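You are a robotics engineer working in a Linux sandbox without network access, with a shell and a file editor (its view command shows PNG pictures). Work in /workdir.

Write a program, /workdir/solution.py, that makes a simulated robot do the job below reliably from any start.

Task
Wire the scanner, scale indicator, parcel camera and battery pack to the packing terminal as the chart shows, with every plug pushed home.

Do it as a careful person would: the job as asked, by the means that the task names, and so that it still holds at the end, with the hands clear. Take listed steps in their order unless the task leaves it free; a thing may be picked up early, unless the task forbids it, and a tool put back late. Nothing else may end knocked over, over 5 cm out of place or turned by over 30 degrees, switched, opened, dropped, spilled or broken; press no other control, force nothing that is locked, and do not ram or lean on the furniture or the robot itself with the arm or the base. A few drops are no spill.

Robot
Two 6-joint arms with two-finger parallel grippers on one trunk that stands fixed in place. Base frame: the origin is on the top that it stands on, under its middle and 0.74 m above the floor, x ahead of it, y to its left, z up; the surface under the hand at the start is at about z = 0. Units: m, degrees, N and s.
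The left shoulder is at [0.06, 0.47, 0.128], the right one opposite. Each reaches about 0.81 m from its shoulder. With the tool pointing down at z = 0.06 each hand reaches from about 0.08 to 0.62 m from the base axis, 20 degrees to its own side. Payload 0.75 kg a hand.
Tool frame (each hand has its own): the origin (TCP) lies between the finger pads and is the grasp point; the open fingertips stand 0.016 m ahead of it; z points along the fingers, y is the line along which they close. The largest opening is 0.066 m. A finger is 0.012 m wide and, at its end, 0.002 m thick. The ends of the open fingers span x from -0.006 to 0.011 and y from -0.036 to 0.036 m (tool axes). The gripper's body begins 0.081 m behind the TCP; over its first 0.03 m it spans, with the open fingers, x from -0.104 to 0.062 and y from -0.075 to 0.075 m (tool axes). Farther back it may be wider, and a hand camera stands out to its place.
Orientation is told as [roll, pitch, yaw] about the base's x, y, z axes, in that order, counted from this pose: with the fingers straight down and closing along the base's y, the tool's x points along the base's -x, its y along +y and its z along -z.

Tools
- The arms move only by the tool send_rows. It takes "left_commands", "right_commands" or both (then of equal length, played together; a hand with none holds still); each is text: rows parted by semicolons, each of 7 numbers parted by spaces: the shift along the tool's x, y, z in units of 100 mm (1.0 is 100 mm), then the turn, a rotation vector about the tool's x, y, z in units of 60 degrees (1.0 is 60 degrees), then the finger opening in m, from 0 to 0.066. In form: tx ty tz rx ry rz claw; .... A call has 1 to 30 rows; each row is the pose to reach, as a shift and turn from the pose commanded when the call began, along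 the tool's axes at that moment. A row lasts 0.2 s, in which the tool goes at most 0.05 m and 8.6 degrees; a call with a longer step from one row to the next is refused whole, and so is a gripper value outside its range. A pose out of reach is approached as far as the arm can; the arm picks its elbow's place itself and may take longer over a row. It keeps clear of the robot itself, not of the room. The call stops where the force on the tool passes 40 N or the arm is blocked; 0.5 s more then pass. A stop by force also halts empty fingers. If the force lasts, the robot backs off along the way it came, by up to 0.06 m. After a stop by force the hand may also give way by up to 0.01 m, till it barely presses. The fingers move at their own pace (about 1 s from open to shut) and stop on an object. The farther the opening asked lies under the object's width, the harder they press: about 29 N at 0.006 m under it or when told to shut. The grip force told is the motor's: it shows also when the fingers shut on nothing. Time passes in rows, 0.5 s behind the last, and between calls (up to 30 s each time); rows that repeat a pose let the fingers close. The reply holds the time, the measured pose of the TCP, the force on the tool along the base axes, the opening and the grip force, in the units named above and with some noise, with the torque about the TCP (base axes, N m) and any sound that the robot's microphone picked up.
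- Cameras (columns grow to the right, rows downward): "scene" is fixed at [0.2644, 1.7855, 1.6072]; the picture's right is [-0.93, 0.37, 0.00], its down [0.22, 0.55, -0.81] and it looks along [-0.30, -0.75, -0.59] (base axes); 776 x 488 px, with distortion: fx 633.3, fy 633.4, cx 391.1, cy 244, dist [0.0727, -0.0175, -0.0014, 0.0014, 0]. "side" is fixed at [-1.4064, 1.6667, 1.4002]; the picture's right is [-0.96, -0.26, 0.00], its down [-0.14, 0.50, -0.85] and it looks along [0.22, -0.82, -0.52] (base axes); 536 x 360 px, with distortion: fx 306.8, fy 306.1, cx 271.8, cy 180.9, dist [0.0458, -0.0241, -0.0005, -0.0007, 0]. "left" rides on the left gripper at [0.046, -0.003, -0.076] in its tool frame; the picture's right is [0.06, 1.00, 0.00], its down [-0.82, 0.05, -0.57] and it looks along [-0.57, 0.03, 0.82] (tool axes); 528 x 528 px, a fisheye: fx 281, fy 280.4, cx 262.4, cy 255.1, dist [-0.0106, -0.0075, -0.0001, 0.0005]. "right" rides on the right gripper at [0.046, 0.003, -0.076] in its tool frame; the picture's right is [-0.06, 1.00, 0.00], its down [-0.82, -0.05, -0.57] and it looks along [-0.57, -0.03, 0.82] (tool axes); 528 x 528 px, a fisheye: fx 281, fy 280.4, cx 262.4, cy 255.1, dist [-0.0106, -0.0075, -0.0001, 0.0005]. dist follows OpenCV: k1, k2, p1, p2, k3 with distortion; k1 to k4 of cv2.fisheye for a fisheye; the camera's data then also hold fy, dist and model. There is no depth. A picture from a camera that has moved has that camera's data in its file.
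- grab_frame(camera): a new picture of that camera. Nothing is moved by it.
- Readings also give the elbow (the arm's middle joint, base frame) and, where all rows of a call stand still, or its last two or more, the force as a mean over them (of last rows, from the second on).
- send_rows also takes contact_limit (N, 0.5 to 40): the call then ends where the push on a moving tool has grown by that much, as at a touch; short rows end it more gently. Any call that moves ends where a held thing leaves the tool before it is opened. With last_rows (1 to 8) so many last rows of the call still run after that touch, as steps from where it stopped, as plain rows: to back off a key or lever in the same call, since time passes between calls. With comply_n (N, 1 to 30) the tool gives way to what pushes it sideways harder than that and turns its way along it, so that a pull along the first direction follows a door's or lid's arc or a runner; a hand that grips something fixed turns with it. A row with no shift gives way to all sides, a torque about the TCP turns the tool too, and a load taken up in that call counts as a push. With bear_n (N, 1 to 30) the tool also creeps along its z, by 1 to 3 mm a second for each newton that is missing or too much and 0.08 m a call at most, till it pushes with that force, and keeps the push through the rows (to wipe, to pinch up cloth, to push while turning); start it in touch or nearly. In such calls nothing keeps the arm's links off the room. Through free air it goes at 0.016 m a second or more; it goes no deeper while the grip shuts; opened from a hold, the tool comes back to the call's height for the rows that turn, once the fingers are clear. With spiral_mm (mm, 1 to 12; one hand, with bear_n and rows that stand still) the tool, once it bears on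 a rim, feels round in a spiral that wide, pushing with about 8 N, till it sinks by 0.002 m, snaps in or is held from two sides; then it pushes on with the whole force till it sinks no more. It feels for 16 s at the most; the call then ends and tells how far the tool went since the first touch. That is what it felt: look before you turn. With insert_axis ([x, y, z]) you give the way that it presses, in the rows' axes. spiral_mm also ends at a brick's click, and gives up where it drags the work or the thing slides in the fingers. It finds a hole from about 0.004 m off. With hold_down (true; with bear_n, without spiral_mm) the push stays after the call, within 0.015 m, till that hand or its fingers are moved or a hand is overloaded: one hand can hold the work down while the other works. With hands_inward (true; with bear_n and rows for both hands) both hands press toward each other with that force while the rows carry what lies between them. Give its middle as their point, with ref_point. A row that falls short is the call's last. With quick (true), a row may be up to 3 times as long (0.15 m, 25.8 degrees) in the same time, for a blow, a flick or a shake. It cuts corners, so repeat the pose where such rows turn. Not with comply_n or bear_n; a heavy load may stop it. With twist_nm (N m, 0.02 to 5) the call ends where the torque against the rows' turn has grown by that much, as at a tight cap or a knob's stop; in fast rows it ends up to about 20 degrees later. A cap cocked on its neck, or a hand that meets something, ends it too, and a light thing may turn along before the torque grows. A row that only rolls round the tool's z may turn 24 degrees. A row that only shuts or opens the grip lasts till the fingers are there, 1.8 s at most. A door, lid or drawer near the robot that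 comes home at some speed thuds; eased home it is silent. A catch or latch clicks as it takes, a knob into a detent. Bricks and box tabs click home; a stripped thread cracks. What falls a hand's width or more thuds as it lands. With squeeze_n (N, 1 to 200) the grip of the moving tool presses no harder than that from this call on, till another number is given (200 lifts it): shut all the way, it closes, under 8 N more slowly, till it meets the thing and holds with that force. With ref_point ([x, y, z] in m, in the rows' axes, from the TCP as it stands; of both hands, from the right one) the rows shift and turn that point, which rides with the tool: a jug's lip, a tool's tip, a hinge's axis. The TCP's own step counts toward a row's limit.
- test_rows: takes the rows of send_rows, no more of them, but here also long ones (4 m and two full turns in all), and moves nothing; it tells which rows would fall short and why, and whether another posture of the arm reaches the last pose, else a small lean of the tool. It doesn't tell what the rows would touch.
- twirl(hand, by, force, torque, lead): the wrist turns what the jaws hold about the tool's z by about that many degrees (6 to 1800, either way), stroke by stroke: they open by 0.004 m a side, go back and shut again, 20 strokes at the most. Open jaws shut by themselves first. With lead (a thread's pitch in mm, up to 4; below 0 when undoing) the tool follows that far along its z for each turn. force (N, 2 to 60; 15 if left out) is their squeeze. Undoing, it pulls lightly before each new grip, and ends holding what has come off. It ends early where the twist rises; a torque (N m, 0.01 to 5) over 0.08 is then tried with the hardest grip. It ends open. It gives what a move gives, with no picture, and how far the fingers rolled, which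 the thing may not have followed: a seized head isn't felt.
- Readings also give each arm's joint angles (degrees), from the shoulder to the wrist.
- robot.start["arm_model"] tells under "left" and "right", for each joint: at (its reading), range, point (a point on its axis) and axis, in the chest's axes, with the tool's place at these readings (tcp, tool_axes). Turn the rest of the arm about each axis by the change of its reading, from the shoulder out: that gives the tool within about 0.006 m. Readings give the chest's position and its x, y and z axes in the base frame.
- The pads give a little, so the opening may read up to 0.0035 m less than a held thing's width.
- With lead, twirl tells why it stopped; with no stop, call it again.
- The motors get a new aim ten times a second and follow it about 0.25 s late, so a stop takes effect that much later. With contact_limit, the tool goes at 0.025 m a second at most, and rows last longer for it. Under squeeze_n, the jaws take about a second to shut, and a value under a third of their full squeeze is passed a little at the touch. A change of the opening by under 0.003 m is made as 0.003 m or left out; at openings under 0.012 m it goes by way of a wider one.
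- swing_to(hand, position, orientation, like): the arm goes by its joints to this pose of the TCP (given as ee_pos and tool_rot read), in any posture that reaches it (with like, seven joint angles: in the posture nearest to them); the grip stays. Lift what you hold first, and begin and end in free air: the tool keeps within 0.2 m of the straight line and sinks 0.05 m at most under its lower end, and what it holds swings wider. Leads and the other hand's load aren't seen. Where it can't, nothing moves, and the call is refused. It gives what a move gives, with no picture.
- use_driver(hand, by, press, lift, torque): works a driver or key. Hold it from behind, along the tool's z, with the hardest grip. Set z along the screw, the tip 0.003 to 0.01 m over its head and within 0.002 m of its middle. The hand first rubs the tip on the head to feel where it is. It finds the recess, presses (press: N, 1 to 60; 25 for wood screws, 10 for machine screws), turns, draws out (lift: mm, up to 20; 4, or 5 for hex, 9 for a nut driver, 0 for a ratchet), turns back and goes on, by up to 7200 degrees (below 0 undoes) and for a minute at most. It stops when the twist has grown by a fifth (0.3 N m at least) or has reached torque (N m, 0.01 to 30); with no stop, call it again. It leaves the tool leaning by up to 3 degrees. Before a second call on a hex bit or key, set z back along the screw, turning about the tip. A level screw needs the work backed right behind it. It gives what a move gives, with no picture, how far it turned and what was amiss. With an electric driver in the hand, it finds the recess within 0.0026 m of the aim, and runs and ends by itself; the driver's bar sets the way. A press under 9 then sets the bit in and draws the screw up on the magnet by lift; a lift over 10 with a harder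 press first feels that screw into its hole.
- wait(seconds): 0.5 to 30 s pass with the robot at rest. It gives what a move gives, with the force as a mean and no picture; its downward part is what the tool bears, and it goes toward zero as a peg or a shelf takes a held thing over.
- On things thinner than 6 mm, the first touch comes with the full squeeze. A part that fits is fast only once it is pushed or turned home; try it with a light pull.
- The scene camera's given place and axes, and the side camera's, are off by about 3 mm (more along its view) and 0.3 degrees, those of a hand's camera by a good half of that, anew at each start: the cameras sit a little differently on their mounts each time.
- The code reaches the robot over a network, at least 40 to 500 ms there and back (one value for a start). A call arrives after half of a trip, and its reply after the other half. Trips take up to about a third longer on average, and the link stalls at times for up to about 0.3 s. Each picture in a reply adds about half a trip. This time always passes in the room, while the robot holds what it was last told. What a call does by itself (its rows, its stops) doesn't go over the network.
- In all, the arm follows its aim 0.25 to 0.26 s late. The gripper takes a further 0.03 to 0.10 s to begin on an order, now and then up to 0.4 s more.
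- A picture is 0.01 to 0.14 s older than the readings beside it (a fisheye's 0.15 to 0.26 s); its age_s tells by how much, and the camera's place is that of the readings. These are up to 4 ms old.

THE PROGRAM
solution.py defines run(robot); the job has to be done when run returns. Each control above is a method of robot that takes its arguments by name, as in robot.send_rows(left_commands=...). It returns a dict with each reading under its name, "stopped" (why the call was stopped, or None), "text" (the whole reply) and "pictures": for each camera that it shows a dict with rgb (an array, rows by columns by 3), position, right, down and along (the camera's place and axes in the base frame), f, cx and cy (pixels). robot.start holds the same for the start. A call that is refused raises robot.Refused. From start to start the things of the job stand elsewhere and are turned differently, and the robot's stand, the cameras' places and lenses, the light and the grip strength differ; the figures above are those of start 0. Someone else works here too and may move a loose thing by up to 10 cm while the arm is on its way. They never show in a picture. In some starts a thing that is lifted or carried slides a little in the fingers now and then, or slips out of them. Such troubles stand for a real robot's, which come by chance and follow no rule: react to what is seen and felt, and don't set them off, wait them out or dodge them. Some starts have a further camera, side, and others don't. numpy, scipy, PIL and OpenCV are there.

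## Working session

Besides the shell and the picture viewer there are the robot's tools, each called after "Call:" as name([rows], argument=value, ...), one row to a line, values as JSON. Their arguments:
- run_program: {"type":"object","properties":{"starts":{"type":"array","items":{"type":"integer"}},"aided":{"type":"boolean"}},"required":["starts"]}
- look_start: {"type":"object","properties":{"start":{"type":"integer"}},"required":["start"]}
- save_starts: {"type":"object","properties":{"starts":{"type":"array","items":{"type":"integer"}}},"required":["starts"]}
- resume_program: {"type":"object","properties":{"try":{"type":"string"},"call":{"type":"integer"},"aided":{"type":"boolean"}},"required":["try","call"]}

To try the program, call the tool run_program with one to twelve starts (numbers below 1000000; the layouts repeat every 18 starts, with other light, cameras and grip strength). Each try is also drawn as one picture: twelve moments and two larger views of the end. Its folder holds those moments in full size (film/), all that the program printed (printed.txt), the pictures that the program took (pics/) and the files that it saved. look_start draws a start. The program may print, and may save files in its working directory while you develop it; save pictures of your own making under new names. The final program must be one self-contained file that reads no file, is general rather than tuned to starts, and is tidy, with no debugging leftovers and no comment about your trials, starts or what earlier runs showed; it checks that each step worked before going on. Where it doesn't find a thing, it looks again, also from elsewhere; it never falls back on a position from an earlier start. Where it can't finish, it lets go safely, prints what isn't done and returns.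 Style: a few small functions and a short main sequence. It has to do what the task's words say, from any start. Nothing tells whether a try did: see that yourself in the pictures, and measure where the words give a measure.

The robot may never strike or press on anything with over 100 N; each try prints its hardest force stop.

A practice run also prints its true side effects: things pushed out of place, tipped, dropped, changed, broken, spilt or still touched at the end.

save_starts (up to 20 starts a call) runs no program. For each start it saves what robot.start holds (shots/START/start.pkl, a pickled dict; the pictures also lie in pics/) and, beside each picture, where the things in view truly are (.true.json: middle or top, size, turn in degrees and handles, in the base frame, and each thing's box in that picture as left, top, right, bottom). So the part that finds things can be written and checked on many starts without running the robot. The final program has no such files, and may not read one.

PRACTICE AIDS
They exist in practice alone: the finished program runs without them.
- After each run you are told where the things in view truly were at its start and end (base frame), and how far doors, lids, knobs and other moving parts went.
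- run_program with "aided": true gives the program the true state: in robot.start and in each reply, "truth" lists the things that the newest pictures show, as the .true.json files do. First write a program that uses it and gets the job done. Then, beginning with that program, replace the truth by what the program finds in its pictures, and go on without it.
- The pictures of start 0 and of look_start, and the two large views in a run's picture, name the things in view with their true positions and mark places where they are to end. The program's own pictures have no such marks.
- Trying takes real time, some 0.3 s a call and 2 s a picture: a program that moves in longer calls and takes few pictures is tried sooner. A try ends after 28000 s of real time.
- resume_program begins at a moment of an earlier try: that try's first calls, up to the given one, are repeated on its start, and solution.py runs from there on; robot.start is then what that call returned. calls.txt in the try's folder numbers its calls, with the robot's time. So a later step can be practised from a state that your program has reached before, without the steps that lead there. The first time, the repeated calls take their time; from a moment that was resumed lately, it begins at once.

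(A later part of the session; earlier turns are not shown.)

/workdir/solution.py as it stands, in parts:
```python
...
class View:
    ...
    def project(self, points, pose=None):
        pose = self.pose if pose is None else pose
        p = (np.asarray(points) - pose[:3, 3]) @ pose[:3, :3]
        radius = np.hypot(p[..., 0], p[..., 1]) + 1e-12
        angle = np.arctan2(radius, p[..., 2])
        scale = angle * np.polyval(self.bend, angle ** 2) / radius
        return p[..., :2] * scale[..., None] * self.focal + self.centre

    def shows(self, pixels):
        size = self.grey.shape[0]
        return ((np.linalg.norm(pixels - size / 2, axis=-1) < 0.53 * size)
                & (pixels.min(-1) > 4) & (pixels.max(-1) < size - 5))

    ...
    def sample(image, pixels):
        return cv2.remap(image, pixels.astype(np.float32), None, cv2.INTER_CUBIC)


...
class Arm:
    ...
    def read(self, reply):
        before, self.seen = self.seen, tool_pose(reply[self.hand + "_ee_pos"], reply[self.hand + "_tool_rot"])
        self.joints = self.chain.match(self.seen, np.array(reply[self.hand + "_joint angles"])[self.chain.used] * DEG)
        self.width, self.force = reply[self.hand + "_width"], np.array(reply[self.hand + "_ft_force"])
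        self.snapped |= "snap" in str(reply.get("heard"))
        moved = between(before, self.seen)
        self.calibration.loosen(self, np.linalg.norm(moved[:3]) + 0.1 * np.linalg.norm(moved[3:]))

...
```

```bash
cd /workdir && md5sum solution.py && cat dev/plugs.py && cat dev/tref.py && cat dev/t368.py
```

```text
f7a51b217533cdb9eddf24c9b353c9f5  solution.py
from core import *
from collections import namedtuple
from itertools import product
# ---------------------------------------------------------------- plugs in pictures

Lead = namedtuple("Lead", "name device sockets half tip hue contrast")
LEADS = [  # as the chart has them: y of the device's and the terminal's socket, half the plug's body, its tip's length
    Lead("yellow", "scanner", (0.265, 0.025), (0.015, 0.009, 0.006), 0.009, (0.5, -0.92), (0.4, 0.6, -1.0)),
    Lead("white", "scale indicator", (0.165, 0.075), (0.015, 0.006, 0.006), 0.014, (0.3, 0.11), (1.0, -0.3, 0.0)),
    Lead("blue", "parcel camera", (-0.165, -0.075), (0.015, 0.009, 0.007), 0.013, (-0.2, 0.7), (-0.3, -0.7, 1.0)),
    Lead("red", "battery pack", (-0.265, -0.025), (0.015, 0.0065, 0.0065), 0.010, (1.35, 0.06), (1.0, -0.6, -0.4))]
SOCKETS = {socket: lead for lead in LEADS for socket in lead.sockets}
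CABLE_LENGTH, CABLE_RADIUS = 0.36, 2 * MM
ROUNDING = 2 * MM
RELIEF = np.array([[-15, 4.0], [-25, 2.8]]) * MM  # place along the plug and radius, at both ends


class Colours:
    """A view's colours against the table's, and which lead each pixel may belong to."""

    def __init__(self, view):
        self.view, self.masks, self.contrasts = view, {}, {}
        grid = np.mgrid[-0.3:-0.01:0.01, -0.4:0.4:0.01, 0:1].reshape(3, -1).T
        pixels = view.project(grid)
        table = view.sample(view.rgb, pixels[view.shows(pixels)][None])[0]
        green = table[table[:, 1] > 1.2 * table[:, 0] + 3]
        self.ratio = view.rgb / np.median(green if len(green) > 30 else table, axis=0).astype(np.float32)
        soft = np.log(cv2.GaussianBlur(self.ratio, (0, 0), 0.8) + 0.03)
        hue = soft[..., ::2] - soft[..., 1:2]
        distances = [np.linalg.norm(hue - lead.hue, axis=2) for lead in LEADS]
        nearest, bright = np.argmin(distances, axis=0), soft.max(2)
        tint = np.linalg.norm(hue, axis=2)
        self.bare = np.float32((tint < 0.17) & (bright > -0.55))
        for i, lead in enumerate(LEADS):
            telling = bright > 0.3 if lead.name == "white" else (distances[i] < tint) & (bright > -0.5)
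            self.masks[lead.name] = ((nearest == i) & telling).astype(np.uint8)

    def share(self, mask, points):
        """The share of these points (the last axis but one) that show within the mask."""
        pixels = self.view.project(points)
        return np.mean(self.view.sample(np.float32(mask), pixels) * self.view.shows(pixels), axis=-1)

    def solid(self, *leads):
        """Where these leads show, without the thin fringes in which two colours blend."""
        return sum(cv2.morphologyEx(self.masks[lead.name], cv2.MORPH_OPEN, np.ones((3, 3))) for lead in leads)

    def ridge(self, lead):
        return cv2.GaussianBlur(np.float32(self.masks[lead.name]), (0, 0), 2.0)

    def contrast(self, lead):
        if lead not in self.contrasts:
            self.contrasts[lead] = cv2.GaussianBlur(self.ratio @ np.float32(lead.contrast), (0, 0), 0.6)
        return self.contrasts[lead]


def unit(vectors):
    return vectors / (np.linalg.norm(vectors, axis=-1, keepdims=True) + 1e-12)


def body_outline(lead, eye):
    """Points on the outline of the plug's rounded body as seen from eye, with outward normals."""
    core, centres, normals = np.array(lead.half) - ROUNDING, [], []
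    for axis, first, second in product(range(3), (-1, 1), (-1, 1)):
        middle, along = core * np.roll([0, first, second], axis), np.eye(3)[axis]
        facing = np.delete((eye - middle) * middle, axis) > 0
        if facing[0] != facing[1]:
            normal = unit(np.cross(along, eye - middle))
            for share in np.linspace(-0.9, 0.9, 11 if axis == 0 else 7):
                centres.append(middle + share * core * along)
                normals.append(normal * np.sign(normal @ middle))
    for angle in np.arange(10, 360, 20) * DEG:
        normal = turn(unit(eye) * angle) @ unit(np.cross(eye, [1, 0, 0]))
        centres.append(core * np.sign(normal))
        normals.append(unit(normal - unit(eye - centres[-1]) * (normal @ unit(eye - centres[-1]))))
    return centres + ROUNDING * np.array(normals), np.array(normals)


def outline(lead, eye):
    """The outline of the body and the strain relief, where neither hides the other, in the plug's frame."""
    points, normals = body_outline(lead, eye)
    places = np.linspace(*RELIEF[:, 0], 8)
    tail, radii = np.outer(places, [1, 0, 0]), np.interp(-places, -RELIEF[:, 0], RELIEF[:, 1])[:, None]
    past_tail = np.linalg.norm(np.cross(unit(points - eye), (tail - eye)[:, None]), axis=2)
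    clear = np.all(past_tail > radii + 0.6 * MM, axis=0)
    sides = np.repeat(np.outer([-1, 1], unit(np.cross([1, 0, 0], eye))), 6, axis=0)
    flanks = np.tile(tail[1:-1], (2, 1)) + np.tile(radii[1:-1], (2, 1)) * sides
    spans = np.sort((np.outer([-1, 1], np.add(lead.half, 0.6 * MM))[:, None] - eye) / (flanks - eye + 1e-9), axis=0)
    free = spans[0].max(1) > spans[1].min(1)
    return np.vstack([points[clear], flanks[free]]), np.vstack([normals[clear], sides[free]])


def edges(colours, lead, pose, reach):
    """Outline points, their directions in the picture, the edge's pixels and whether one was found."""
    view = colours.view
    points, normals = outline(lead, apply(inverse(pose), view.pose[:3, 3]))
    pixels = view.project(apply(pose, points))
    outward = unit(view.project(apply(pose, points + 0.2 * MM * normals)) - pixels)
    offsets = np.arange(-reach - 3, reach + 3.1, 0.5)
    profile = view.sample(colours.contrast(lead), pixels[:, None] + offsets[:, None] * outward[:, None])
    fall = profile[:, 5:-7] - profile[:, 7:-5]
    beyond = np.maximum(profile[:, 12:] - sum(lead.contrast), 0)
    merit = (fall - 0.3 * beyond) * np.exp(-0.5 * (offsets[6:-6] / reach) ** 2)
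    peak = np.zeros(fall.shape, bool)
    peak[:, 1:-1] = (fall[:, 1:-1] >= fall[:, :-2]) & (fall[:, 1:-1] > fall[:, 2:])
    rows, best = np.arange(len(points)), np.where(peak, merit, -9)[:, 1:-1].argmax(1) + 1
    a, b, c = (fall[rows, best + i] for i in (-1, 0, 1))
    shift = 0.2 + offsets[6:-6][best] + 0.25 * np.clip((a - c) / (a - 2 * b + c - 1e-9), -1, 1)
    found = peak[rows, best] & (merit[rows, best] > 0.04) & view.shows(pixels)
    return points, outward, pixels + shift[:, None] * outward, found


def fit_plug(colours, lead, prior, spread, reaches=(8, 5, 3, 2)):
    """The plug's pose that fits its outline best, and the share of the outline that agrees."""
    view, twist, belief = colours.view, np.zeros(6), np.diag(np.asarray(spread) ** -2.0)
    for reach in reaches:
        points, outward, pixels, found = edges(colours, lead, prior @ step(twist), reach)
        for scale in (reach / 2, reach / 3, reach / 4):
            miss, jacobian = slopes(
                lambda t: ((view.project(apply(prior @ step(t), points)) - pixels) * outward).sum(1), twist)
            weight = found * (1.5 / scale) ** 2 / (1 + (miss / scale) ** 2) ** 2
            information = belief + (jacobian.T * weight) @ jacobian
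            twist = twist - np.linalg.solve(information, jacobian.T @ (weight * miss) + belief @ twist)
    return prior @ step(twist), float(np.mean(found & (abs(miss) < 0.8)))


def lying(lead, x, y, angle):
    return frame([x, y, lead.half[2]], turn([0, 0, angle]))


def on_open_table(points):
    """Whether these places lie before the devices or beside them."""
    return (points[..., 0] < -8 * MM) | (abs(points[..., 1]) > 310 * MM)


def thick_spots(colours, lead):
    """Places over the table where the lead's colour is too wide to be its cable."""
    view = colours.view
    grid = np.mgrid[-0.42:0.1:0.002, -0.55:0.55:0.002, 0:1][..., 0].transpose(1, 2, 0) + [0, 0, lead.half[2]]
    pixels, distance = view.project(grid), np.linalg.norm(grid - view.pose[:3, 3], axis=2)
    inside = cv2.distanceTransform(colours.masks[lead.name], cv2.DIST_L2, 5)
    width = view.sample(inside, pixels) * distance / view.focal[0]
    width = cv2.GaussianBlur(width * view.shows(pixels) * on_open_table(grid) * (distance < 0.42), (0, 0), 1.5)
    spots = (width == cv2.dilate(width, np.ones((17, 17)))) & (width > 3.2 * MM) & (width < 14 * MM)
    return grid[spots][np.argsort(-width[spots])][:6]


def rough_pose(colours, lead, spot):
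    """The lying pose round the spot at which the lead's colour fills the body and not its surroundings."""
    view, (length, width, height) = colours.view, lead.half
    body = np.array(list(product(np.linspace(-0.85, 0.85, 6), (-0.7, 0, 0.7), (-0.7, 0.8)))) * lead.half
    tail = np.outer([-20 * MM, -23 * MM, -26 * MM, -30 * MM], [1, 0, 0])
    round_it = np.array([(x, s * (width + 5 * MM), 0) for x in np.linspace(-25, 20, 8) * MM for s in (-1, 1)]
                        + [(length + d * MM, y * width, height) for d in (4, 8) for y in (-0.6, 0, 0.6)])
    weights = np.r_[[1 / len(body)] * len(body), [0.3 / len(tail)] * len(tail), [-0.7 / len(round_it)] * len(round_it)]
    poses = [lying(lead, *spot[:2], angle) @ frame([x * MM, y * MM, 0])
             for angle in np.arange(0, 360, 10) * DEG for x in range(-9, 10, 3) for y in (-2, 0, 2)]
    points = np.vstack([body, tail, round_it])
    mask = cv2.GaussianBlur(np.float32(colours.masks[lead.name]), (0, 0), 1.0)
    return poses[(view.sample(mask, view.project([apply(pose, points) for pose in poses])) @ weights).argmax()]


ON_TABLE = np.r_[5 * MM, 5 * MM, 0.7 * MM, 1.5 * DEG, 1.5 * DEG, 15 * DEG]


def fit_lying(colours, lead, rough):
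    """Fits a lying plug, and once more from there if only a part of its outline agrees."""
    fits = [fit_plug(colours, lead, rough, ON_TABLE)]
    pose, share = fits[0]
    if 0.35 < share < 0.85:
        fits.append(fit_plug(colours, lead, lying(lead, *pose[:2, 3], heading(pose)), ON_TABLE, (12, 8, 5, 3, 2)))
    return max(fits, key=lambda fit: fit[1])


def lying_plugs(colours, lead):
    """Pose and agreement of each plug of this lead that the view shows on the table, best first."""
    fits = []
    for spot in thick_spots(colours, lead):
        rough = rough_pose(colours, lead, spot)
        both_ways = [fit_lying(colours, lead, rough @ swivel(angle)) for angle in (0, np.pi)]
        fits.append(max(both_ways, key=lambda fit: fit[1] + 0.04 * fit[0][0, 0]))
    return sorted(fits, key=lambda fit: -fit[1])


def cable_behind(colours, lead, plug, most):
    """Places on the cable of a lying plug, 10 mm apart and heading toward it, as far as it can be followed."""
    ridge, stretch = colours.ridge(lead), np.outer([0, 3, 6], [MM, 0, 0])
    tail = frame([*plug[:2, 3], CABLE_RADIUS], turn([0, 0, heading(plug)]))
    paths = [(0.0, [tail @ swivel(angle) @ frame([-20 * MM, 0, 0])], []) for angle in np.radians([0, -12, 12, 180])]
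    for _ in range(most):
        grown = []
        for (score, places, seen), bend in product(paths, np.radians([0, -8, 8, -17, 17, -28, 28])):
            place = places[-1] @ swivel(bend) @ frame([-10 * MM, 0, 0])
            share = colours.share(ridge, [apply(place, stretch)])[0]
            grown.append((score + share - 0.6 * bend ** 2, places + [place], seen + [share > 0.4]))
        paths = sorted(grown, key=lambda path: -path[0])[:30]
    _, places, seen = paths[0]
    return places[1:1 + next((i for i in range(len(seen)) if not any(seen[i:i + 4])), len(seen))]


def onto_cable(colours, lead, place):
    """The place, shifted sideways and turned onto the cable that shows near it."""
    twists = np.array([(0, y * MM, 0, 0, 0, angle * DEG) for y in range(-20, 21) for angle in range(-24, 25, 3)])
    line = np.outer(np.linspace(-18, 12, 11), [MM, 0, 0])
    shares = colours.share(colours.ridge(lead), [apply(place @ step(twist), line) for twist in twists])
    return place @ step(twists[np.argmax(shares - abs(twists) @ [0, 8, 0, 0, 0, 0.2])])


def crossings(colours, lead, plug):
    """The other leads that lie across the cable of a lying plug, each with the point where it does."""
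    sections = np.mgrid[0:10:2, -3:3.1:1, 0:1][..., 0].transpose(1, 2, 0) * MM
    found = []
    for place in cable_behind(colours, lead, plug, 15):
        points = apply(place, sections)
        hidden = colours.share(colours.solid(lead), points) < 0.1
        found += [(other, place) for other in LEADS
                  if other != lead and np.any(hidden & (colours.share(colours.solid(other), points) > 0.45))]
    return found
import sys,glob,os,json,collections; sys.path.insert(0,'/workdir/dev')
from plugs import *
grid=np.mgrid[-0.3:-0.01:0.01,-0.4:0.4:0.01,0:1].reshape(3,-1).T
def old(v):
    px=v.project(grid); t=v.sample(v.rgb,px[v.shows(px)][None])[0]; g=t[t[:,1]>1.2*t[:,0]+3]
    return np.median(g if len(g)>30 else t,axis=0)
def new(v):
    px=v.project(grid); t=v.sample(cv2.blur(v.rgb,(5,5)),px[v.shows(px)][None])[0]
    s=np.log(np.maximum(t,0)+10)@[-1,2,-1]
    return np.median(t[abs(s-np.percentile(s,85))<0.12],axis=0)
def foot(v): return np.median(v.rgb[60:170,150:380].reshape(-1,3),axis=0)
hue=lambda c:np.log(c[::2]/c[1])
row={0:(.423,.07),5:(.473,.17),6:(.473,.12),9:(.473,.17),10:(.473,.17),17:(.423,.17)}
for d in sorted(glob.glob('runs/02[1-35-9]_*')):
    n=int(d.split('start')[1]); fix=frame([*-np.array(row.get(n%18,(.473,.07))),0]); o=collections.defaultdict(list)
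    for f in sorted(glob.glob(d+'/pics/*_left.png')+glob.glob(d+'/pics/*_right.png'))[4::2]:
        p=json.load(open(f[:-4]+'.json')); p['rgb']=cv2.imread(f)[...,::-1]; v=View(p); v.pose=fix@v.pose
        a,b,c=old(v),new(v),foot(v); o[f[-9:-4].strip('_')].append(np.r_[abs(hue(a)-hue(c)).max(),abs(hue(b)-hue(c)).max(),np.log(b[1]/a[1]),c])
    for h,x in o.items():
        x=np.array(x); bad=(x[:,0]>.1).sum(),(x[:,1]>.1).sum()
        if any(bad) or abs(x[:,2]).max()>.2: print(d[5:],h,len(x),'hue off old/new',bad,x[:,:2].max(0).round(2),'bright new/old',np.percentile(x[:,2],[0,50,100]).round(2),np.median(x[:,3:],0).round())
import sys,glob,os,json; sys.path.insert(0,'/workdir/dev')
from plugs import *
from rec import show
def load(r,c):
    d=f'/workdir/runs/{r}'
    grabs=[int(l.split()[0]) for l in open(d+'/calls.txt') if 'grab_frame' in l]
    f=sorted(f for f in glob.glob(d+'/pics/*.png') if not os.path.basename(f).startswith('000'))[grabs.index(c)]
    p=json.load(open(f[:-4]+'.json')); p['rgb']=cv2.imread(f)[...,::-1]; return View(p)
if __name__=='__main__':
    spread=np.diag(np.r_[[10*MM]*3,[3*DEG]*3]**2); ims=[]; fix=frame([-0.473,-0.07,0])
    for c in (179,181,209,211):
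        v=load('029_start368',c); raw=v.pose; v.pose=fix@raw
        n=register(v,v.pose,spread)[1]
        if n>8: fix=v.pose@inverse(raw)
        col=Colours(v); w=LEADS[1]
        grid=np.mgrid[-0.3:-0.01:0.01,-0.4:0.4:0.01,0:1].reshape(3,-1).T; px=v.project(grid); t=v.sample(v.rgb,px[v.shows(px)][None])[0]; g=t[t[:,1]>1.2*t[:,0]+3]
        print(c,n,show(v.pose),len(t),len(g),np.median(t,0),np.median(g,0) if len(g) else None,'ref',(v.rgb/col.ratio)[264,264],[np.round(s*1e3) for s in thick_spots(col,w)],[(show(p,1),round(s,2)) for p,s in lying_plugs(col,w)])
        im=(255*(v.rgb[...,::-1]/255)**.7).astype(np.uint8).copy(); im[col.masks['white']>0]=(255,0,255); ims.append(im[::-1,::-1][110:500,64:464])
    cv2.imwrite('/workdir/view/a.png',np.hstack(ims))
```

```bash
cd /workdir && cat dev/head.txt dev/core.py && wc -l solution.py
```

```text
"""Wires the scanner, the scale indicator, the parcel camera and the battery pack to the packing terminal.

The row of devices is found by its print in the hand cameras, and every further picture of that print tells
where the soft arms truly are. Poses are 4 x 4 matrices in the row's frame: its origin is the foot of the
middle of the terminal's front, x points into that front, y to the left and z up. A plug's x points to its tip.
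Each plug is found by its colour and outline, measured again in the fingers, lined up with its socket and
pushed till it snaps in. At the end every socket is looked at, and a plug that stands out is pushed again.
"""
from functools import lru_cache

import cv2
import numpy as np
from scipy.spatial.transform import Rotation

MM, DEG = 0.001, np.pi / 180
DOWN = np.diag([-1.0, 1.0, -1.0])
SOCKET_Z = 32 * MM
LABELS = [  # text, y, z, letter height (mm), +1 for light print and -1 for dark
    ("DATA", 264.3, 48.7, 8.65, -1), ("SCANNER", 264.8, 12.7, 8.47, -1),
    ("DATA", 164.6, 48.7, 8.65, -1), ("SCALE", 164.9, 12.75, 8.47, -1),
    ("SCALE", 75.0, 48.8, 8.25, 1), ("SCANNER", 25.0, 48.8, 5.61, 1),
    ("POWER", -25.1, 48.85, 7.43, 1), ("CAMERA", -74.8, 48.9, 6.42, 1),
    ("PACKING TERMINAL", -0.2, 12.75, 8.48, 1),
    ("DATA", -165.0, 48.75, 8.65, -1), ("CAMERA", -164.8, 12.8, 8.47, -1),
    ("OUTPUT", -264.7, 48.8, 6.84, 1), ("BATTERY", -265.0, 12.85, 8.7, 1)]
MOUTHS = [  # y, width, height (mm), round, rimmed
    (265, 13.2, 5.5, 0, 0), (165, 4.6, 4.6, 1, 0), (75, 5.4, 5.4, 1, 1), (25, 14.0, 6.5, 0, 1),
    (-25, 7.4, 7.4, 1, 1), (-75, 13.7, 10.0, 0, 1), (-165, 13.0, 9.3, 0, 0), (-265, 7.4, 7.4, 1, 1)]
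GLYPHS = {  # advance, left and right end of the ink, where a capital is 1409 high
    "A": (1479, 51, 1425), "B": (1479, 137, 1386), "C": (1479, 84, 1423), "D": (1479, 137, 1393),
    "E": (1366, 137, 1286), "G": (1593, 84, 1467), "I": (569, 137, 432), "K": (1479, 137, 1460),
    "L": (1251, 137, 1188), "M": (1706, 137, 1569), "N": (1479, 137, 1341), "O": (1593, 84, 1507),
    "P": (1366, 137, 1296), "R": (1479, 137, 1437), "S": (1366, 59, 1286), "T": (1251, 23, 1229),
    "U": (1479, 123, 1353), "W": (1933, 2, 1931), "Y": (1366, 35, 1333), " ": (569, 0, 0)}
KERNING = {"AT": -152, "TA": -152, "PA": -152, "RY": -76}
INK_STEP = 0.06 * MM


# ---------------------------------------------------------------- poses and cameras

def frame(position=(0, 0, 0), rotation=np.eye(3)):
    pose = np.eye(4)
    pose[:3, :3], pose[:3, 3] = rotation, position
    return pose


def inverse(pose):
    return frame(-pose[:3, :3].T @ pose[:3, 3], pose[:3, :3].T)


def turn(vector):
    return cv2.Rodrigues(np.asarray(vector, float))[0]


def swivel(angle):
    return frame(rotation=turn([0, 0, angle]))


def step(twist):
    """The pose that a shift and a rotation vector lead to."""
    return frame(twist[:3], turn(twist[3:]))


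def between(a, b):
    """Shift and rotation vector from pose a to pose b, in a's axes."""
    d = inverse(a) @ b
    return np.r_[d[:3, 3], Rotation.from_matrix(d[:3, :3]).as_rotvec()]


def apply(pose, points):
    return np.asarray(points) @ pose[:3, :3].T + pose[:3, 3]


def square(columns):
    u, _, vt = np.linalg.svd(np.transpose(columns))
    return u @ vt


def tool_pose(position, angles):
    return frame(position, Rotation.from_euler("xyz", angles, degrees=True).as_matrix() @ DOWN)


def heading(pose):
    """The turn of a plug or a tool about the vertical."""
    return np.arctan2(-pose[0, 1], pose[1, 1])


def wrapped(angle):
    return (angle + np.pi) % (2 * np.pi) - np.pi


def apart(a, b):
    """The level distance between two poses."""
    return np.linalg.norm((a - b)[:2, 3])


def slopes(function, x, delta=1e-6):
    """A function's value and its Jacobian at x."""
    value = function(x)
    return value, np.array([(function(x + d) - value) / delta for d in np.eye(len(x)) * delta]).T


class View:
    """A fisheye picture of a hand camera; pose is where the camera is held to be."""

    def __init__(self, picture):
        self.rgb = picture["rgb"].astype(np.float32)
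        self.grey = self.rgb.mean(2)
        self.focal = np.array([picture["f"], picture["fy"]])
        self.centre = np.array([picture["cx"], picture["cy"]])
        self.bend = np.r_[np.asarray(picture["dist"])[::-1], 1.0]
        self.pose = frame(picture["position"], square([picture[k] for k in ("right", "down", "along")]))

    def project(self, points, pose=None):
        pose = self.pose if pose is None else pose
        p = (np.asarray(points) - pose[:3, 3]) @ pose[:3, :3]
        radius = np.hypot(p[..., 0], p[..., 1]) + 1e-12
        angle = np.arctan2(radius, p[..., 2])
        scale = angle * np.polyval(self.bend, angle ** 2) / radius
        return p[..., :2] * scale[..., None] * self.focal + self.centre

    def shows(self, pixels):
        size = self.grey.shape[0]
        return ((np.linalg.norm(pixels - size / 2, axis=-1) < 0.53 * size)
                & (pixels.min(-1) > 4) & (pixels.max(-1) < size - 5))

    @staticmethod
    def sample(image, pixels):
        return cv2.remap(image, pixels.astype(np.float32), None, cv2.INTER_CUBIC)


# ---------------------------------------------------------------- print on the device fronts

def letter_strokes(letter):
    sheet = np.zeros((400, 400), np.uint8)
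    cv2.putText(sheet, letter, (40, 340), cv2.FONT_HERSHEY_SIMPLEX, 12, 255, 1)
    points = np.argwhere(sheet)[:, ::-1]
    return (points - (points.min(0) + points.max(0)) / 2) / np.maximum(np.ptp(points, axis=0), 1)


def draw_word(text, height):
    """A word in bold type, centred in its picture, and each letter's ends from that centre."""
    unit = height / 1409
    starts = np.cumsum([0] + [GLYPHS[c][0] + KERNING.get(text[i:i + 2], 0) for i, c in enumerate(text)])
    ends = np.array([np.add(GLYPHS[c][1:], x) for c, x in zip(text, starts)]) * unit
    ends -= (ends[0, 0] + ends[-1, 1]) / 2
    half = (np.array([ends[-1, 1], height / 2]) / INK_STEP + 100).astype(int)
    sheet = np.zeros(2 * half[::-1] + 1, np.float32)
    for letter, (left, right) in zip(text, ends):
        if letter != " ":
            size = [max(right - left - 295 * unit, 0), (1209 if letter in "CGOS" else 1169) * unit]
            at = np.round((letter_strokes(letter) * size + [(left + right) / 2, 0]) / INK_STEP + half)
            sheet[at[:, 1].astype(int), at[:, 0].astype(int)] = 1
    pen = [int(width * unit / INK_STEP) | 1 for width in (290, 240)]
    return cv2.dilate(sheet, cv2.getStructuringElement(cv2.MORPH_ELLIPSE, pen)), ends


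class Mark:
    """A patch of a device front whose place in the row's frame is known."""

    def __init__(self, ink, y, z, size, offset=0.0):
        self.ink, self.size, self.offset = ink, np.array(size), offset
        self.point = np.array([0, y - offset, z])

    @lru_cache(None)
    def template(self, grain):
        width, height = (self.size / grain).astype(int) | 1
        across, down = np.meshgrid(np.arange(width) - width // 2, np.arange(height) - height // 2)
        at = np.dstack([across * grain + self.offset, down * grain]) / INK_STEP
        soft = cv2.GaussianBlur(self.ink, (0, 0), 0.9 * grain / INK_STEP)
        return View.sample(soft, at + np.array(self.ink.shape[::-1]) // 2)

    def find(self, view, reach, least):
        """The pixel at which the mark shows within reach of its expected place, or None."""
        pixels = view.project(self.point + np.array([[0, 0, 0], [0, MM, 0], [0, 0, MM]]))
        seen_grain = MM / np.sqrt(abs(np.linalg.det(pixels[1:] - pixels[0])) + 1e-9)
        if not view.shows(pixels[0]) or seen_grain > 1.6 * MM:
            return None
        grain = (0.3 if seen_grain < 0.42 * MM else 0.5 if seen_grain < 0.8 * MM else 0.8) * MM
        template, spare = self.template(grain), int(reach / grain) + 2
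        front = front_picture(view, self.point, np.array(template.shape) // 2 + spare, grain)
        score, shift = summit(cv2.matchTemplate(front, template, cv2.TM_CCOEFF_NORMED))
        return view.project(self.point - np.r_[0, shift] * grain) if score > least else None


@lru_cache(None)
def marks(whole_words):
    """The labels as whole words, or in pairs of letters together with the sockets' mouths."""
    found = []
    for text, y, z, height, sign in LABELS:
        ink, ends = draw_word(text, height * MM)
        for part in np.array_split(ends, 1 if whole_words else len(text) // 2):
            left, right = part[0, 0], part[-1, 1]
            size = (right - left + 2 * MM, (height + 4) * MM)
            found.append(Mark(ink * sign, y * MM, z * MM, size, (left + right) / 2))
    across, down = np.meshgrid(*[np.arange(-250, 251) * INK_STEP / MM] * 2)
    for y, width, height, is_round, rimmed in [] if whole_words else MOUTHS:
        out = (np.hypot(across, down) - width / 2 if is_round
               else np.maximum(abs(across) - width / 2, abs(down) - height / 2))
        ink = (abs(out) < 0.4) * 1.0 if rimmed else (out < 0) * -1.0
        found.append(Mark(ink.astype(np.float32), y * MM, SOCKET_Z, ((width + 5) * MM, (height + 5) * MM)))
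    return found


def front_picture(view, middle, half, grain):
    """The plane of the device fronts seen square on, half = (rows, columns) round its middle."""
    across, down = np.meshgrid(np.arange(-half[1], half[1] + 1), np.arange(-half[0], half[0] + 1))
    return view.sample(view.grey, view.project(middle - np.dstack([0 * down, across, down]) * grain))


def summit(scores):
    """The best score and its place from the map's middle, to a fraction of a cell."""
    _, best, _, (i, j) = cv2.minMaxLoc(scores)
    if not (0 < i < scores.shape[1] - 1 and 0 < j < scores.shape[0] - 1):
        return 0.0, np.zeros(2)
    fraction = [(a - c) / (2 * (a - 2 * b + c) - 1e-9) for a, b, c in (scores[j, i - 1:i + 2], scores[j - 1:j + 2, i])]
    return best, np.add([i, j], fraction) - np.array(scores.shape[::-1]) // 2


def fit_camera(view, prior, spread, pairs, noise):
    """Fits the view's pose to (point, pixel) pairs; gives its covariance and the pairs that agree."""
    points, pixels = (np.array(side) for side in zip(*pairs))
    twist, belief = between(prior, view.pose), np.linalg.inv(spread)
    for scale in np.geomspace(8, 2 * noise, 9):
        miss, jacobian = slopes(lambda t: (view.project(points, prior @ step(t)) - pixels).ravel(), twist)
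        distance = np.hypot(miss[::2], miss[1::2])
        weight = np.repeat((2 / scale) ** 2 / (1 + (distance / scale) ** 2) ** 2, 2)
        information = belief + (jacobian.T * weight) @ jacobian
        twist = twist - np.linalg.solve(information, jacobian.T @ (weight * miss) + belief @ twist)
    view.pose = prior @ step(twist)
    return np.linalg.inv(information), int((distance < 4 * noise).sum())


def register(view, prior, spread):
    """Corrects the view's pose by the print that it shows; gives the covariance and the marks used."""
    doubt = 3 * np.sqrt(np.trace(spread[:3, :3]) + 0.02 * np.trace(spread[3:, 3:]))
    stages = [(True, min(doubt, 25 * MM), 0.55, 1.0)] if doubt > 8 * MM else []
    for whole_words, reach, least, noise in stages + [(False, 5 * MM, 0.75, 0.4), (False, 1.5 * MM, 0.78, 0.2)]:
        pairs = [(mark.point, mark.find(view, reach, least)) for mark in marks(whole_words)]
        pairs = [pair for pair in pairs if pair[1] is not None]
        left, agreed = fit_camera(view, prior, spread, pairs, noise) if pairs else (spread, 0)
    if agreed < (3 if stages else 1):
        view.pose, left, agreed = prior, spread, 0
    return left, agreed


# ---------------------------------------------------------------- arm geometry and calibration

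class Chain:
    """Kinematics of one arm in the base frame, with joint angles in radians."""

    def __init__(self, model, chest):
        self.used = [i for i, axis in enumerate(model["axis"]) if any(axis)]
        axes = np.array(model["axis"])[self.used]
        self.axes = axes / np.linalg.norm(axes, axis=1)[:, None]
        self.points = np.array(model["point"])[self.used] + chest
        self.zero = np.array(model["at"])[self.used] * DEG
        self.limits = np.array(model["range"])[self.used].T * DEG
        self.home = frame(np.add(model["tcp"], chest), square(model["tool_axes"]))

    def links(self, joints):
        poses = [np.eye(4)]
        for axis, point, angle in zip(self.axes, self.points, joints - self.zero):
            rotation = turn(axis * angle)
            poses.append(poses[-1] @ frame(point - rotation @ point, rotation))
        return np.array(poses[1:])

    def forward(self, joints):
        return self.links(joints)[-1] @ self.home

    def jacobian(self, joints, point=(0, 0, 0)):
        """Motion of a point of the tool for each joint: shift and turn in the base's axes."""
        links = self.links(joints)
        axes = np.einsum("jab,jb->ja", links[:, :3, :3], self.axes)
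        pivots = np.einsum("jab,jb->ja", links[:, :3, :3], self.points) + links[:, :3, 3]
        return np.hstack([np.cross(axes, apply(links[-1] @ self.home, point) - pivots), axes]).T

    def solve(self, goal, joints):
        """The joints nearest to the given ones that reach the goal, and whether they do."""
        weights = np.array([1, 1, 1, 0.1, 0.1, 0.1])
        for _ in range(40):
            pose = self.forward(joints)
            miss = (between(pose, goal).reshape(2, 3) @ pose[:3, :3].T).ravel() * weights
            if abs(miss).max() < 2e-6:
                break
            jacobian = self.jacobian(joints) * weights[:, None]
            change = np.linalg.solve(jacobian.T @ jacobian + 1e-5 * np.eye(6), jacobian.T @ miss)
            joints = joints + change / max(1, abs(change).max() / 0.3)
        return joints, abs(miss).max() < 0.2 * MM

    def match(self, pose, joints):
        """The coarsely read joints, refined by the finely read pose."""
        weights = np.array([1, 1, 1, 0.1, 0.1, 0.1]) / (0.1 * MM)
        now = self.forward(joints)
        miss = (between(now, pose).reshape(2, 3) @ now[:3, :3].T).ravel() * weights
        jacobian = self.jacobian(joints) * weights[:, None]
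        return joints + np.linalg.solve(jacobian.T @ jacobian + np.eye(6) / (0.1 * DEG) ** 2, jacobian.T @ miss)


class Calibration:
    """Kalman filter for the row's place and for how far each arm truly is from its readings."""

    ROW = [15 * MM, 15 * MM, 3 * DEG]
    ARM = np.r_[np.array([1, 0.7, 0.9, 2.5, 2.5, 3.5, 1, 1.5]) * DEG, [1.3 * MM] * 3, [0.2 * DEG] * 3, [1.5 * MM] * 3]
    PLAY = np.r_[[0.4 * MM] * 3, [0.2 * DEG] * 3]

    def __init__(self):
        spread = np.r_[self.ROW, self.ARM, self.PLAY, self.ARM, self.PLAY]
        self.state, self.covariance = np.zeros(len(spread)), np.diag(spread ** 2)
        size = len(self.ARM) + len(self.PLAY)
        self.slots = {hand: np.r_[0:3, 3 + i * size:3 + (i + 1) * size] for i, hand in enumerate(("left", "right"))}

    def row(self):
        return step(np.r_[self.state[:2], 0, 0, 0, self.state[2]])

    def tool(self, arm, joints, values=None):
        """The tool's true pose in the row's frame at these joint readings."""
        v = self.state[self.slots[arm.hand]] if values is None else values
        true = joints + v[3:9]
        true[1:3] += v[9:11] * arm.chain.jacobian(joints)[2, 1:3]
        row = step(np.r_[v[:2], 0, 0, 0, v[2]] - np.r_[v[17:20], 0, 0, 0])
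        return inverse(row) @ arm.chain.forward(true) @ step(v[20:26])

    def mount(self, arm, values=None):
        v = self.state[self.slots[arm.hand]] if values is None else values
        return arm.mount @ step(v[11:17])

    def loosen(self, arm, travel):
        """The unmodelled part of the error changes as the arm moves."""
        play, kept = self.slots[arm.hand][-6:], np.exp(-0.05 - travel / (60 * MM))
        self.state[play] *= kept
        self.covariance[play] *= kept
        self.covariance[:, play] *= kept
        self.covariance[play, play] += (1 - kept ** 2) * self.PLAY ** 2

    def expect(self, arm):
        slots = self.slots[arm.hand]

        def camera(values):
            return self.tool(arm, arm.joints, values) @ self.mount(arm, values)

        pose = camera(self.state[slots])
        gain = np.zeros((6, len(self.state)))
        gain[:, slots] = slopes(lambda values: between(pose, camera(values)), self.state[slots])[1]
        return pose, gain, gain @ self.covariance @ gain.T

    def update(self, arm, view, start=None):
        """Places the view in the row's frame and learns from it; gives the marks that it showed."""
        prior, gain, spread = self.expect(arm)
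        view.pose = prior if start is None else start
        left, agreed = register(view, prior, spread)
        blend = self.covariance @ gain.T @ np.linalg.inv(spread)
        self.state += blend @ between(prior, view.pose)
        self.covariance -= blend @ (spread - left) @ blend.T
        return agreed


def row_guesses(view):
    """Distinct places of the row at which single labels show in the view, best first."""
    grain, scored, guesses = 1.0 * MM, [], []
    camera = view.pose[:3, 3]
    for x in camera[0] + np.geomspace(0.1, 0.45, 22):
        middle = np.array([x, camera[1], SOCKET_Z])
        front = front_picture(view, middle, (60, 300), grain)
        for mark in marks(True):
            score, (across, down) = summit(cv2.matchTemplate(front, mark.template(grain), cv2.TM_CCOEFF_NORMED))
            if score > 0.55 and abs(middle[2] - down * grain - mark.point[2]) < 35 * MM:
                scored.append((score, x, middle[1] - across * grain - mark.point[1]))
    for _, x, y in sorted(scored, reverse=True):
        if all(np.hypot(x - other[0], y - other[1]) > 20 * MM for other in guesses):
            guesses.append(np.array([x, y, 0]))
    return guesses[:8]


def find_row(calibration, arm, view):
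    """Starts an arm's calibration from a guess that enough of the print agrees with; tells if there is one."""
    expected, _, spread = calibration.expect(arm)
    for roll in np.array([0, 5, -5, 10, -10]) * DEG:
        view.pose = rolled = expected @ inverse(arm.mount) @ swivel(roll) @ arm.mount
        for guess in row_guesses(view):
            view.pose = frame(-guess) @ rolled
            if register(view, view.pose, spread)[1] >= 10:
                if not calibration.state.any():
                    calibration.state[:2] = guess[:2]
                return calibration.update(arm, view, view.pose) >= 10
    return False
1390 solution.py
```

```bash
cd /workdir && cp solution.py dev/solution_f7a51b21.py && python - <<'EOF'
p='dev/plugs.py'
s=open(p).read()
old='''        grid = np.mgrid[-0.3:-0.01:0.01, -0.4:0.4:0.01, 0:1].reshape(3, -1).T
        pixels = view.project(grid)
        table = view.sample(view.rgb, pixels[view.shows(pixels)][None])[0]
        green = table[table[:, 1] > 1.2 * table[:, 0] + 3]
        self.ratio = view.rgb / np.median(green if len(green) > 30 else table, axis=0).astype(np.float32)
'''
new='''        self.ratio = view.rgb / table_colour(view)
'''
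assert old in s
s=s.replace(old,new)
old2='''class Colours:
'''
new2='''def table_colour(view):
    """The colour of the green mat before the devices, in this camera's own cast."""
    pixels = view.project(np.mgrid[-0.3:-0.01:0.01, -0.4:0.4:0.01, 0:1].reshape(3, -1).T)
    seen = np.maximum(view.sample(cv2.blur(view.rgb, (5, 5)), pixels[view.shows(pixels)][None])[0], 0)
    green = np.log(seen + 10) @ [-1, 2, -1]
    return np.median(seen[abs(green - np.percentile(green, 85, method="nearest")) < 0.12], axis=0)


class Colours:
'''
s=s.replace(old2,new2,1)
open(p,'w').write(s)
EOF
python -c "import numpy; print(numpy.__version__)"; python dev/t368.py; python dev/t181b.py 2>&1 | tail -20
```

```text
2.3.5
179 23 (-188.7 0.3 181.4 | 140 0 93) 1053 9 [94.5 92.3 66.5] [44.6 58.  89.8] ref [98.8 98.2 69.8] [array([-120.,    6.,    6.])] [('-117,3@-39', 1.0)]
181 5 (-177.8 44.8 109.4 | 122 1 55) 938 14 [62.6 48.9 41.2] [42.7 55.6 88.7] ref [87.1 87.8 62.6] [array([-118.,    2.,    6.])] [('-118,2@-38', 1.0)]
209 22 (-270.9 -13.5 181.1 | 140 -0 94) 1659 8 [87.3 86.7 63. ] [47.1 63.7 99.7] ref [100.5 101.5  72. ] [array([-186.,  -26.,    6.])] [('-186,-28@-72', 1.0)]
211 3 (-213.2 44.4 110.4 | 122 1 22) 1283 7 [75.2 57.9 47. ] [30.4 44.  70.2] ref [91.3 91.7 65.3] [array([-186.,  -32.,    6.])] [('-188,-26@-72', 1.0)]
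026_start181 171 2 [('-88,11@39', 1.0), ('-192,88@46', 0.99)]
026_start181 171 3 [('-87,11@38', 1.0), ('-190,88@46', 0.99)]
026_start181 171 4 [('-86,10@39', 1.0), ('-190,87@46', 0.99)]
026_start181 171 5 [('-89,12@38', 1.0), ('-192,89@46', 1.0)]
026_start181 171 6 [('-85,12@39', 1.0), ('-190,89@46', 0.96)]

[-128.   90.    6.] rough -132,85@30 [('(-134.6 84.5 7.5 | -2 -0 33)', 1.0), ('(-134.4 84.6 7.2 | 2 1 -147)', 0.83)]
[-128.   88.    6.] rough -133,85@30 [('(-134.7 83.0 7.1 | -2 0 33)', 1.0), ('(-134.6 83.2 6.8 | 2 0 -147)', 0.84)]
[-140.   80.    6.] rough -135,83@30 [('(-135.3 82.2 7.0 | -2 0 33)', 1.0), ('(-135.2 82.3 6.7 | 2 -0 -147)', 0.84)]
[-138.   82.    6.] rough -135,83@30 [('(-135.3 83.3 7.0 | -2 0 33)', 1.0), ('(-135.2 83.4 6.7 | 2 0 -147)', 0.84)]
[-140.   78.    6.] rough -135,81@30 [('(-134.8 81.1 6.6 | -2 1 33)', 1.0), ('(-134.7 81.2 6.4 | 2 -1 -147)', 0.84)]
[-132.   88.    6.] rough -132,88@30 [('(-133.3 86.4 6.4 | -2 0 34)', 0.42), ('(-135.3 85.1 6.5 | 1 -0 -147)', 0.5)]
[-130.   86.    6.] rough -130,86@30 [('(-131.0 84.4 6.9 | -1 1 34)', 0.5), ('(-133.0 83.2 7.2 | -1 -1 -146)', 0.57)]
[-140.   80.    6.] rough -135,83@30 [('(-135.6 82.5 6.8 | -2 1 33)', 1.0), ('(-135.4 82.7 6.5 | 2 -0 -147)', 0.84)]
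[-136.   84.    6.] rough -133,85@30 [('(-134.7 84.2 7.5 | -2 -0 33)', 1.0), ('(-134.5 84.4 7.1 | 2 1 -147)', 0.83)]
[-140.   80.    6.] rough -135,83@30 [('(-135.2 82.8 6.5 | -2 1 33)', 1.0), ('(-135.1 83.0 6.3 | 2 -1 -147)', 0.84)]
[-138.   82.    6.] rough -133,85@30 [('(-135.0 83.2 7.6 | -2 -0 33)', 1.0), ('(-134.8 83.4 7.3 | 2 1 -147)', 0.83)]
[-130.   88.    6.] rough -130,88@30 [('(-133.3 85.2 6.7 | -2 0 33)', 0.5), ('(-133.3 85.2 6.6 | 2 0 -147)', 0.48)]
[-138.   80.    6.] rough -133,83@30 [('(-134.5 82.2 7.1 | -2 0 33)', 1.0), ('(-134.3 82.3 6.8 | 2 0 -147)', 0.83)]
[-138.   80.    6.] rough -133,83@30 [('(-134.4 82.1 6.7 | -2 1 33)', 1.0), ('(-134.3 82.2 6.5 | 2 -0 -147)', 0.84)]/workdir/dev/t368.py:17: RuntimeWarning: invalid value encountered in divide
  print(c,n,show(v.pose),len(t),len(g),np.median(t,0),np.median(g,0) if len(g) else None,'ref',(v.rgb/col.ratio)[264,264],[np.round(s*1e3) for s in thick_spots(col,w)],[(show(p,1),round(s,2)) for p,s in lying_plugs(col,w)])
```

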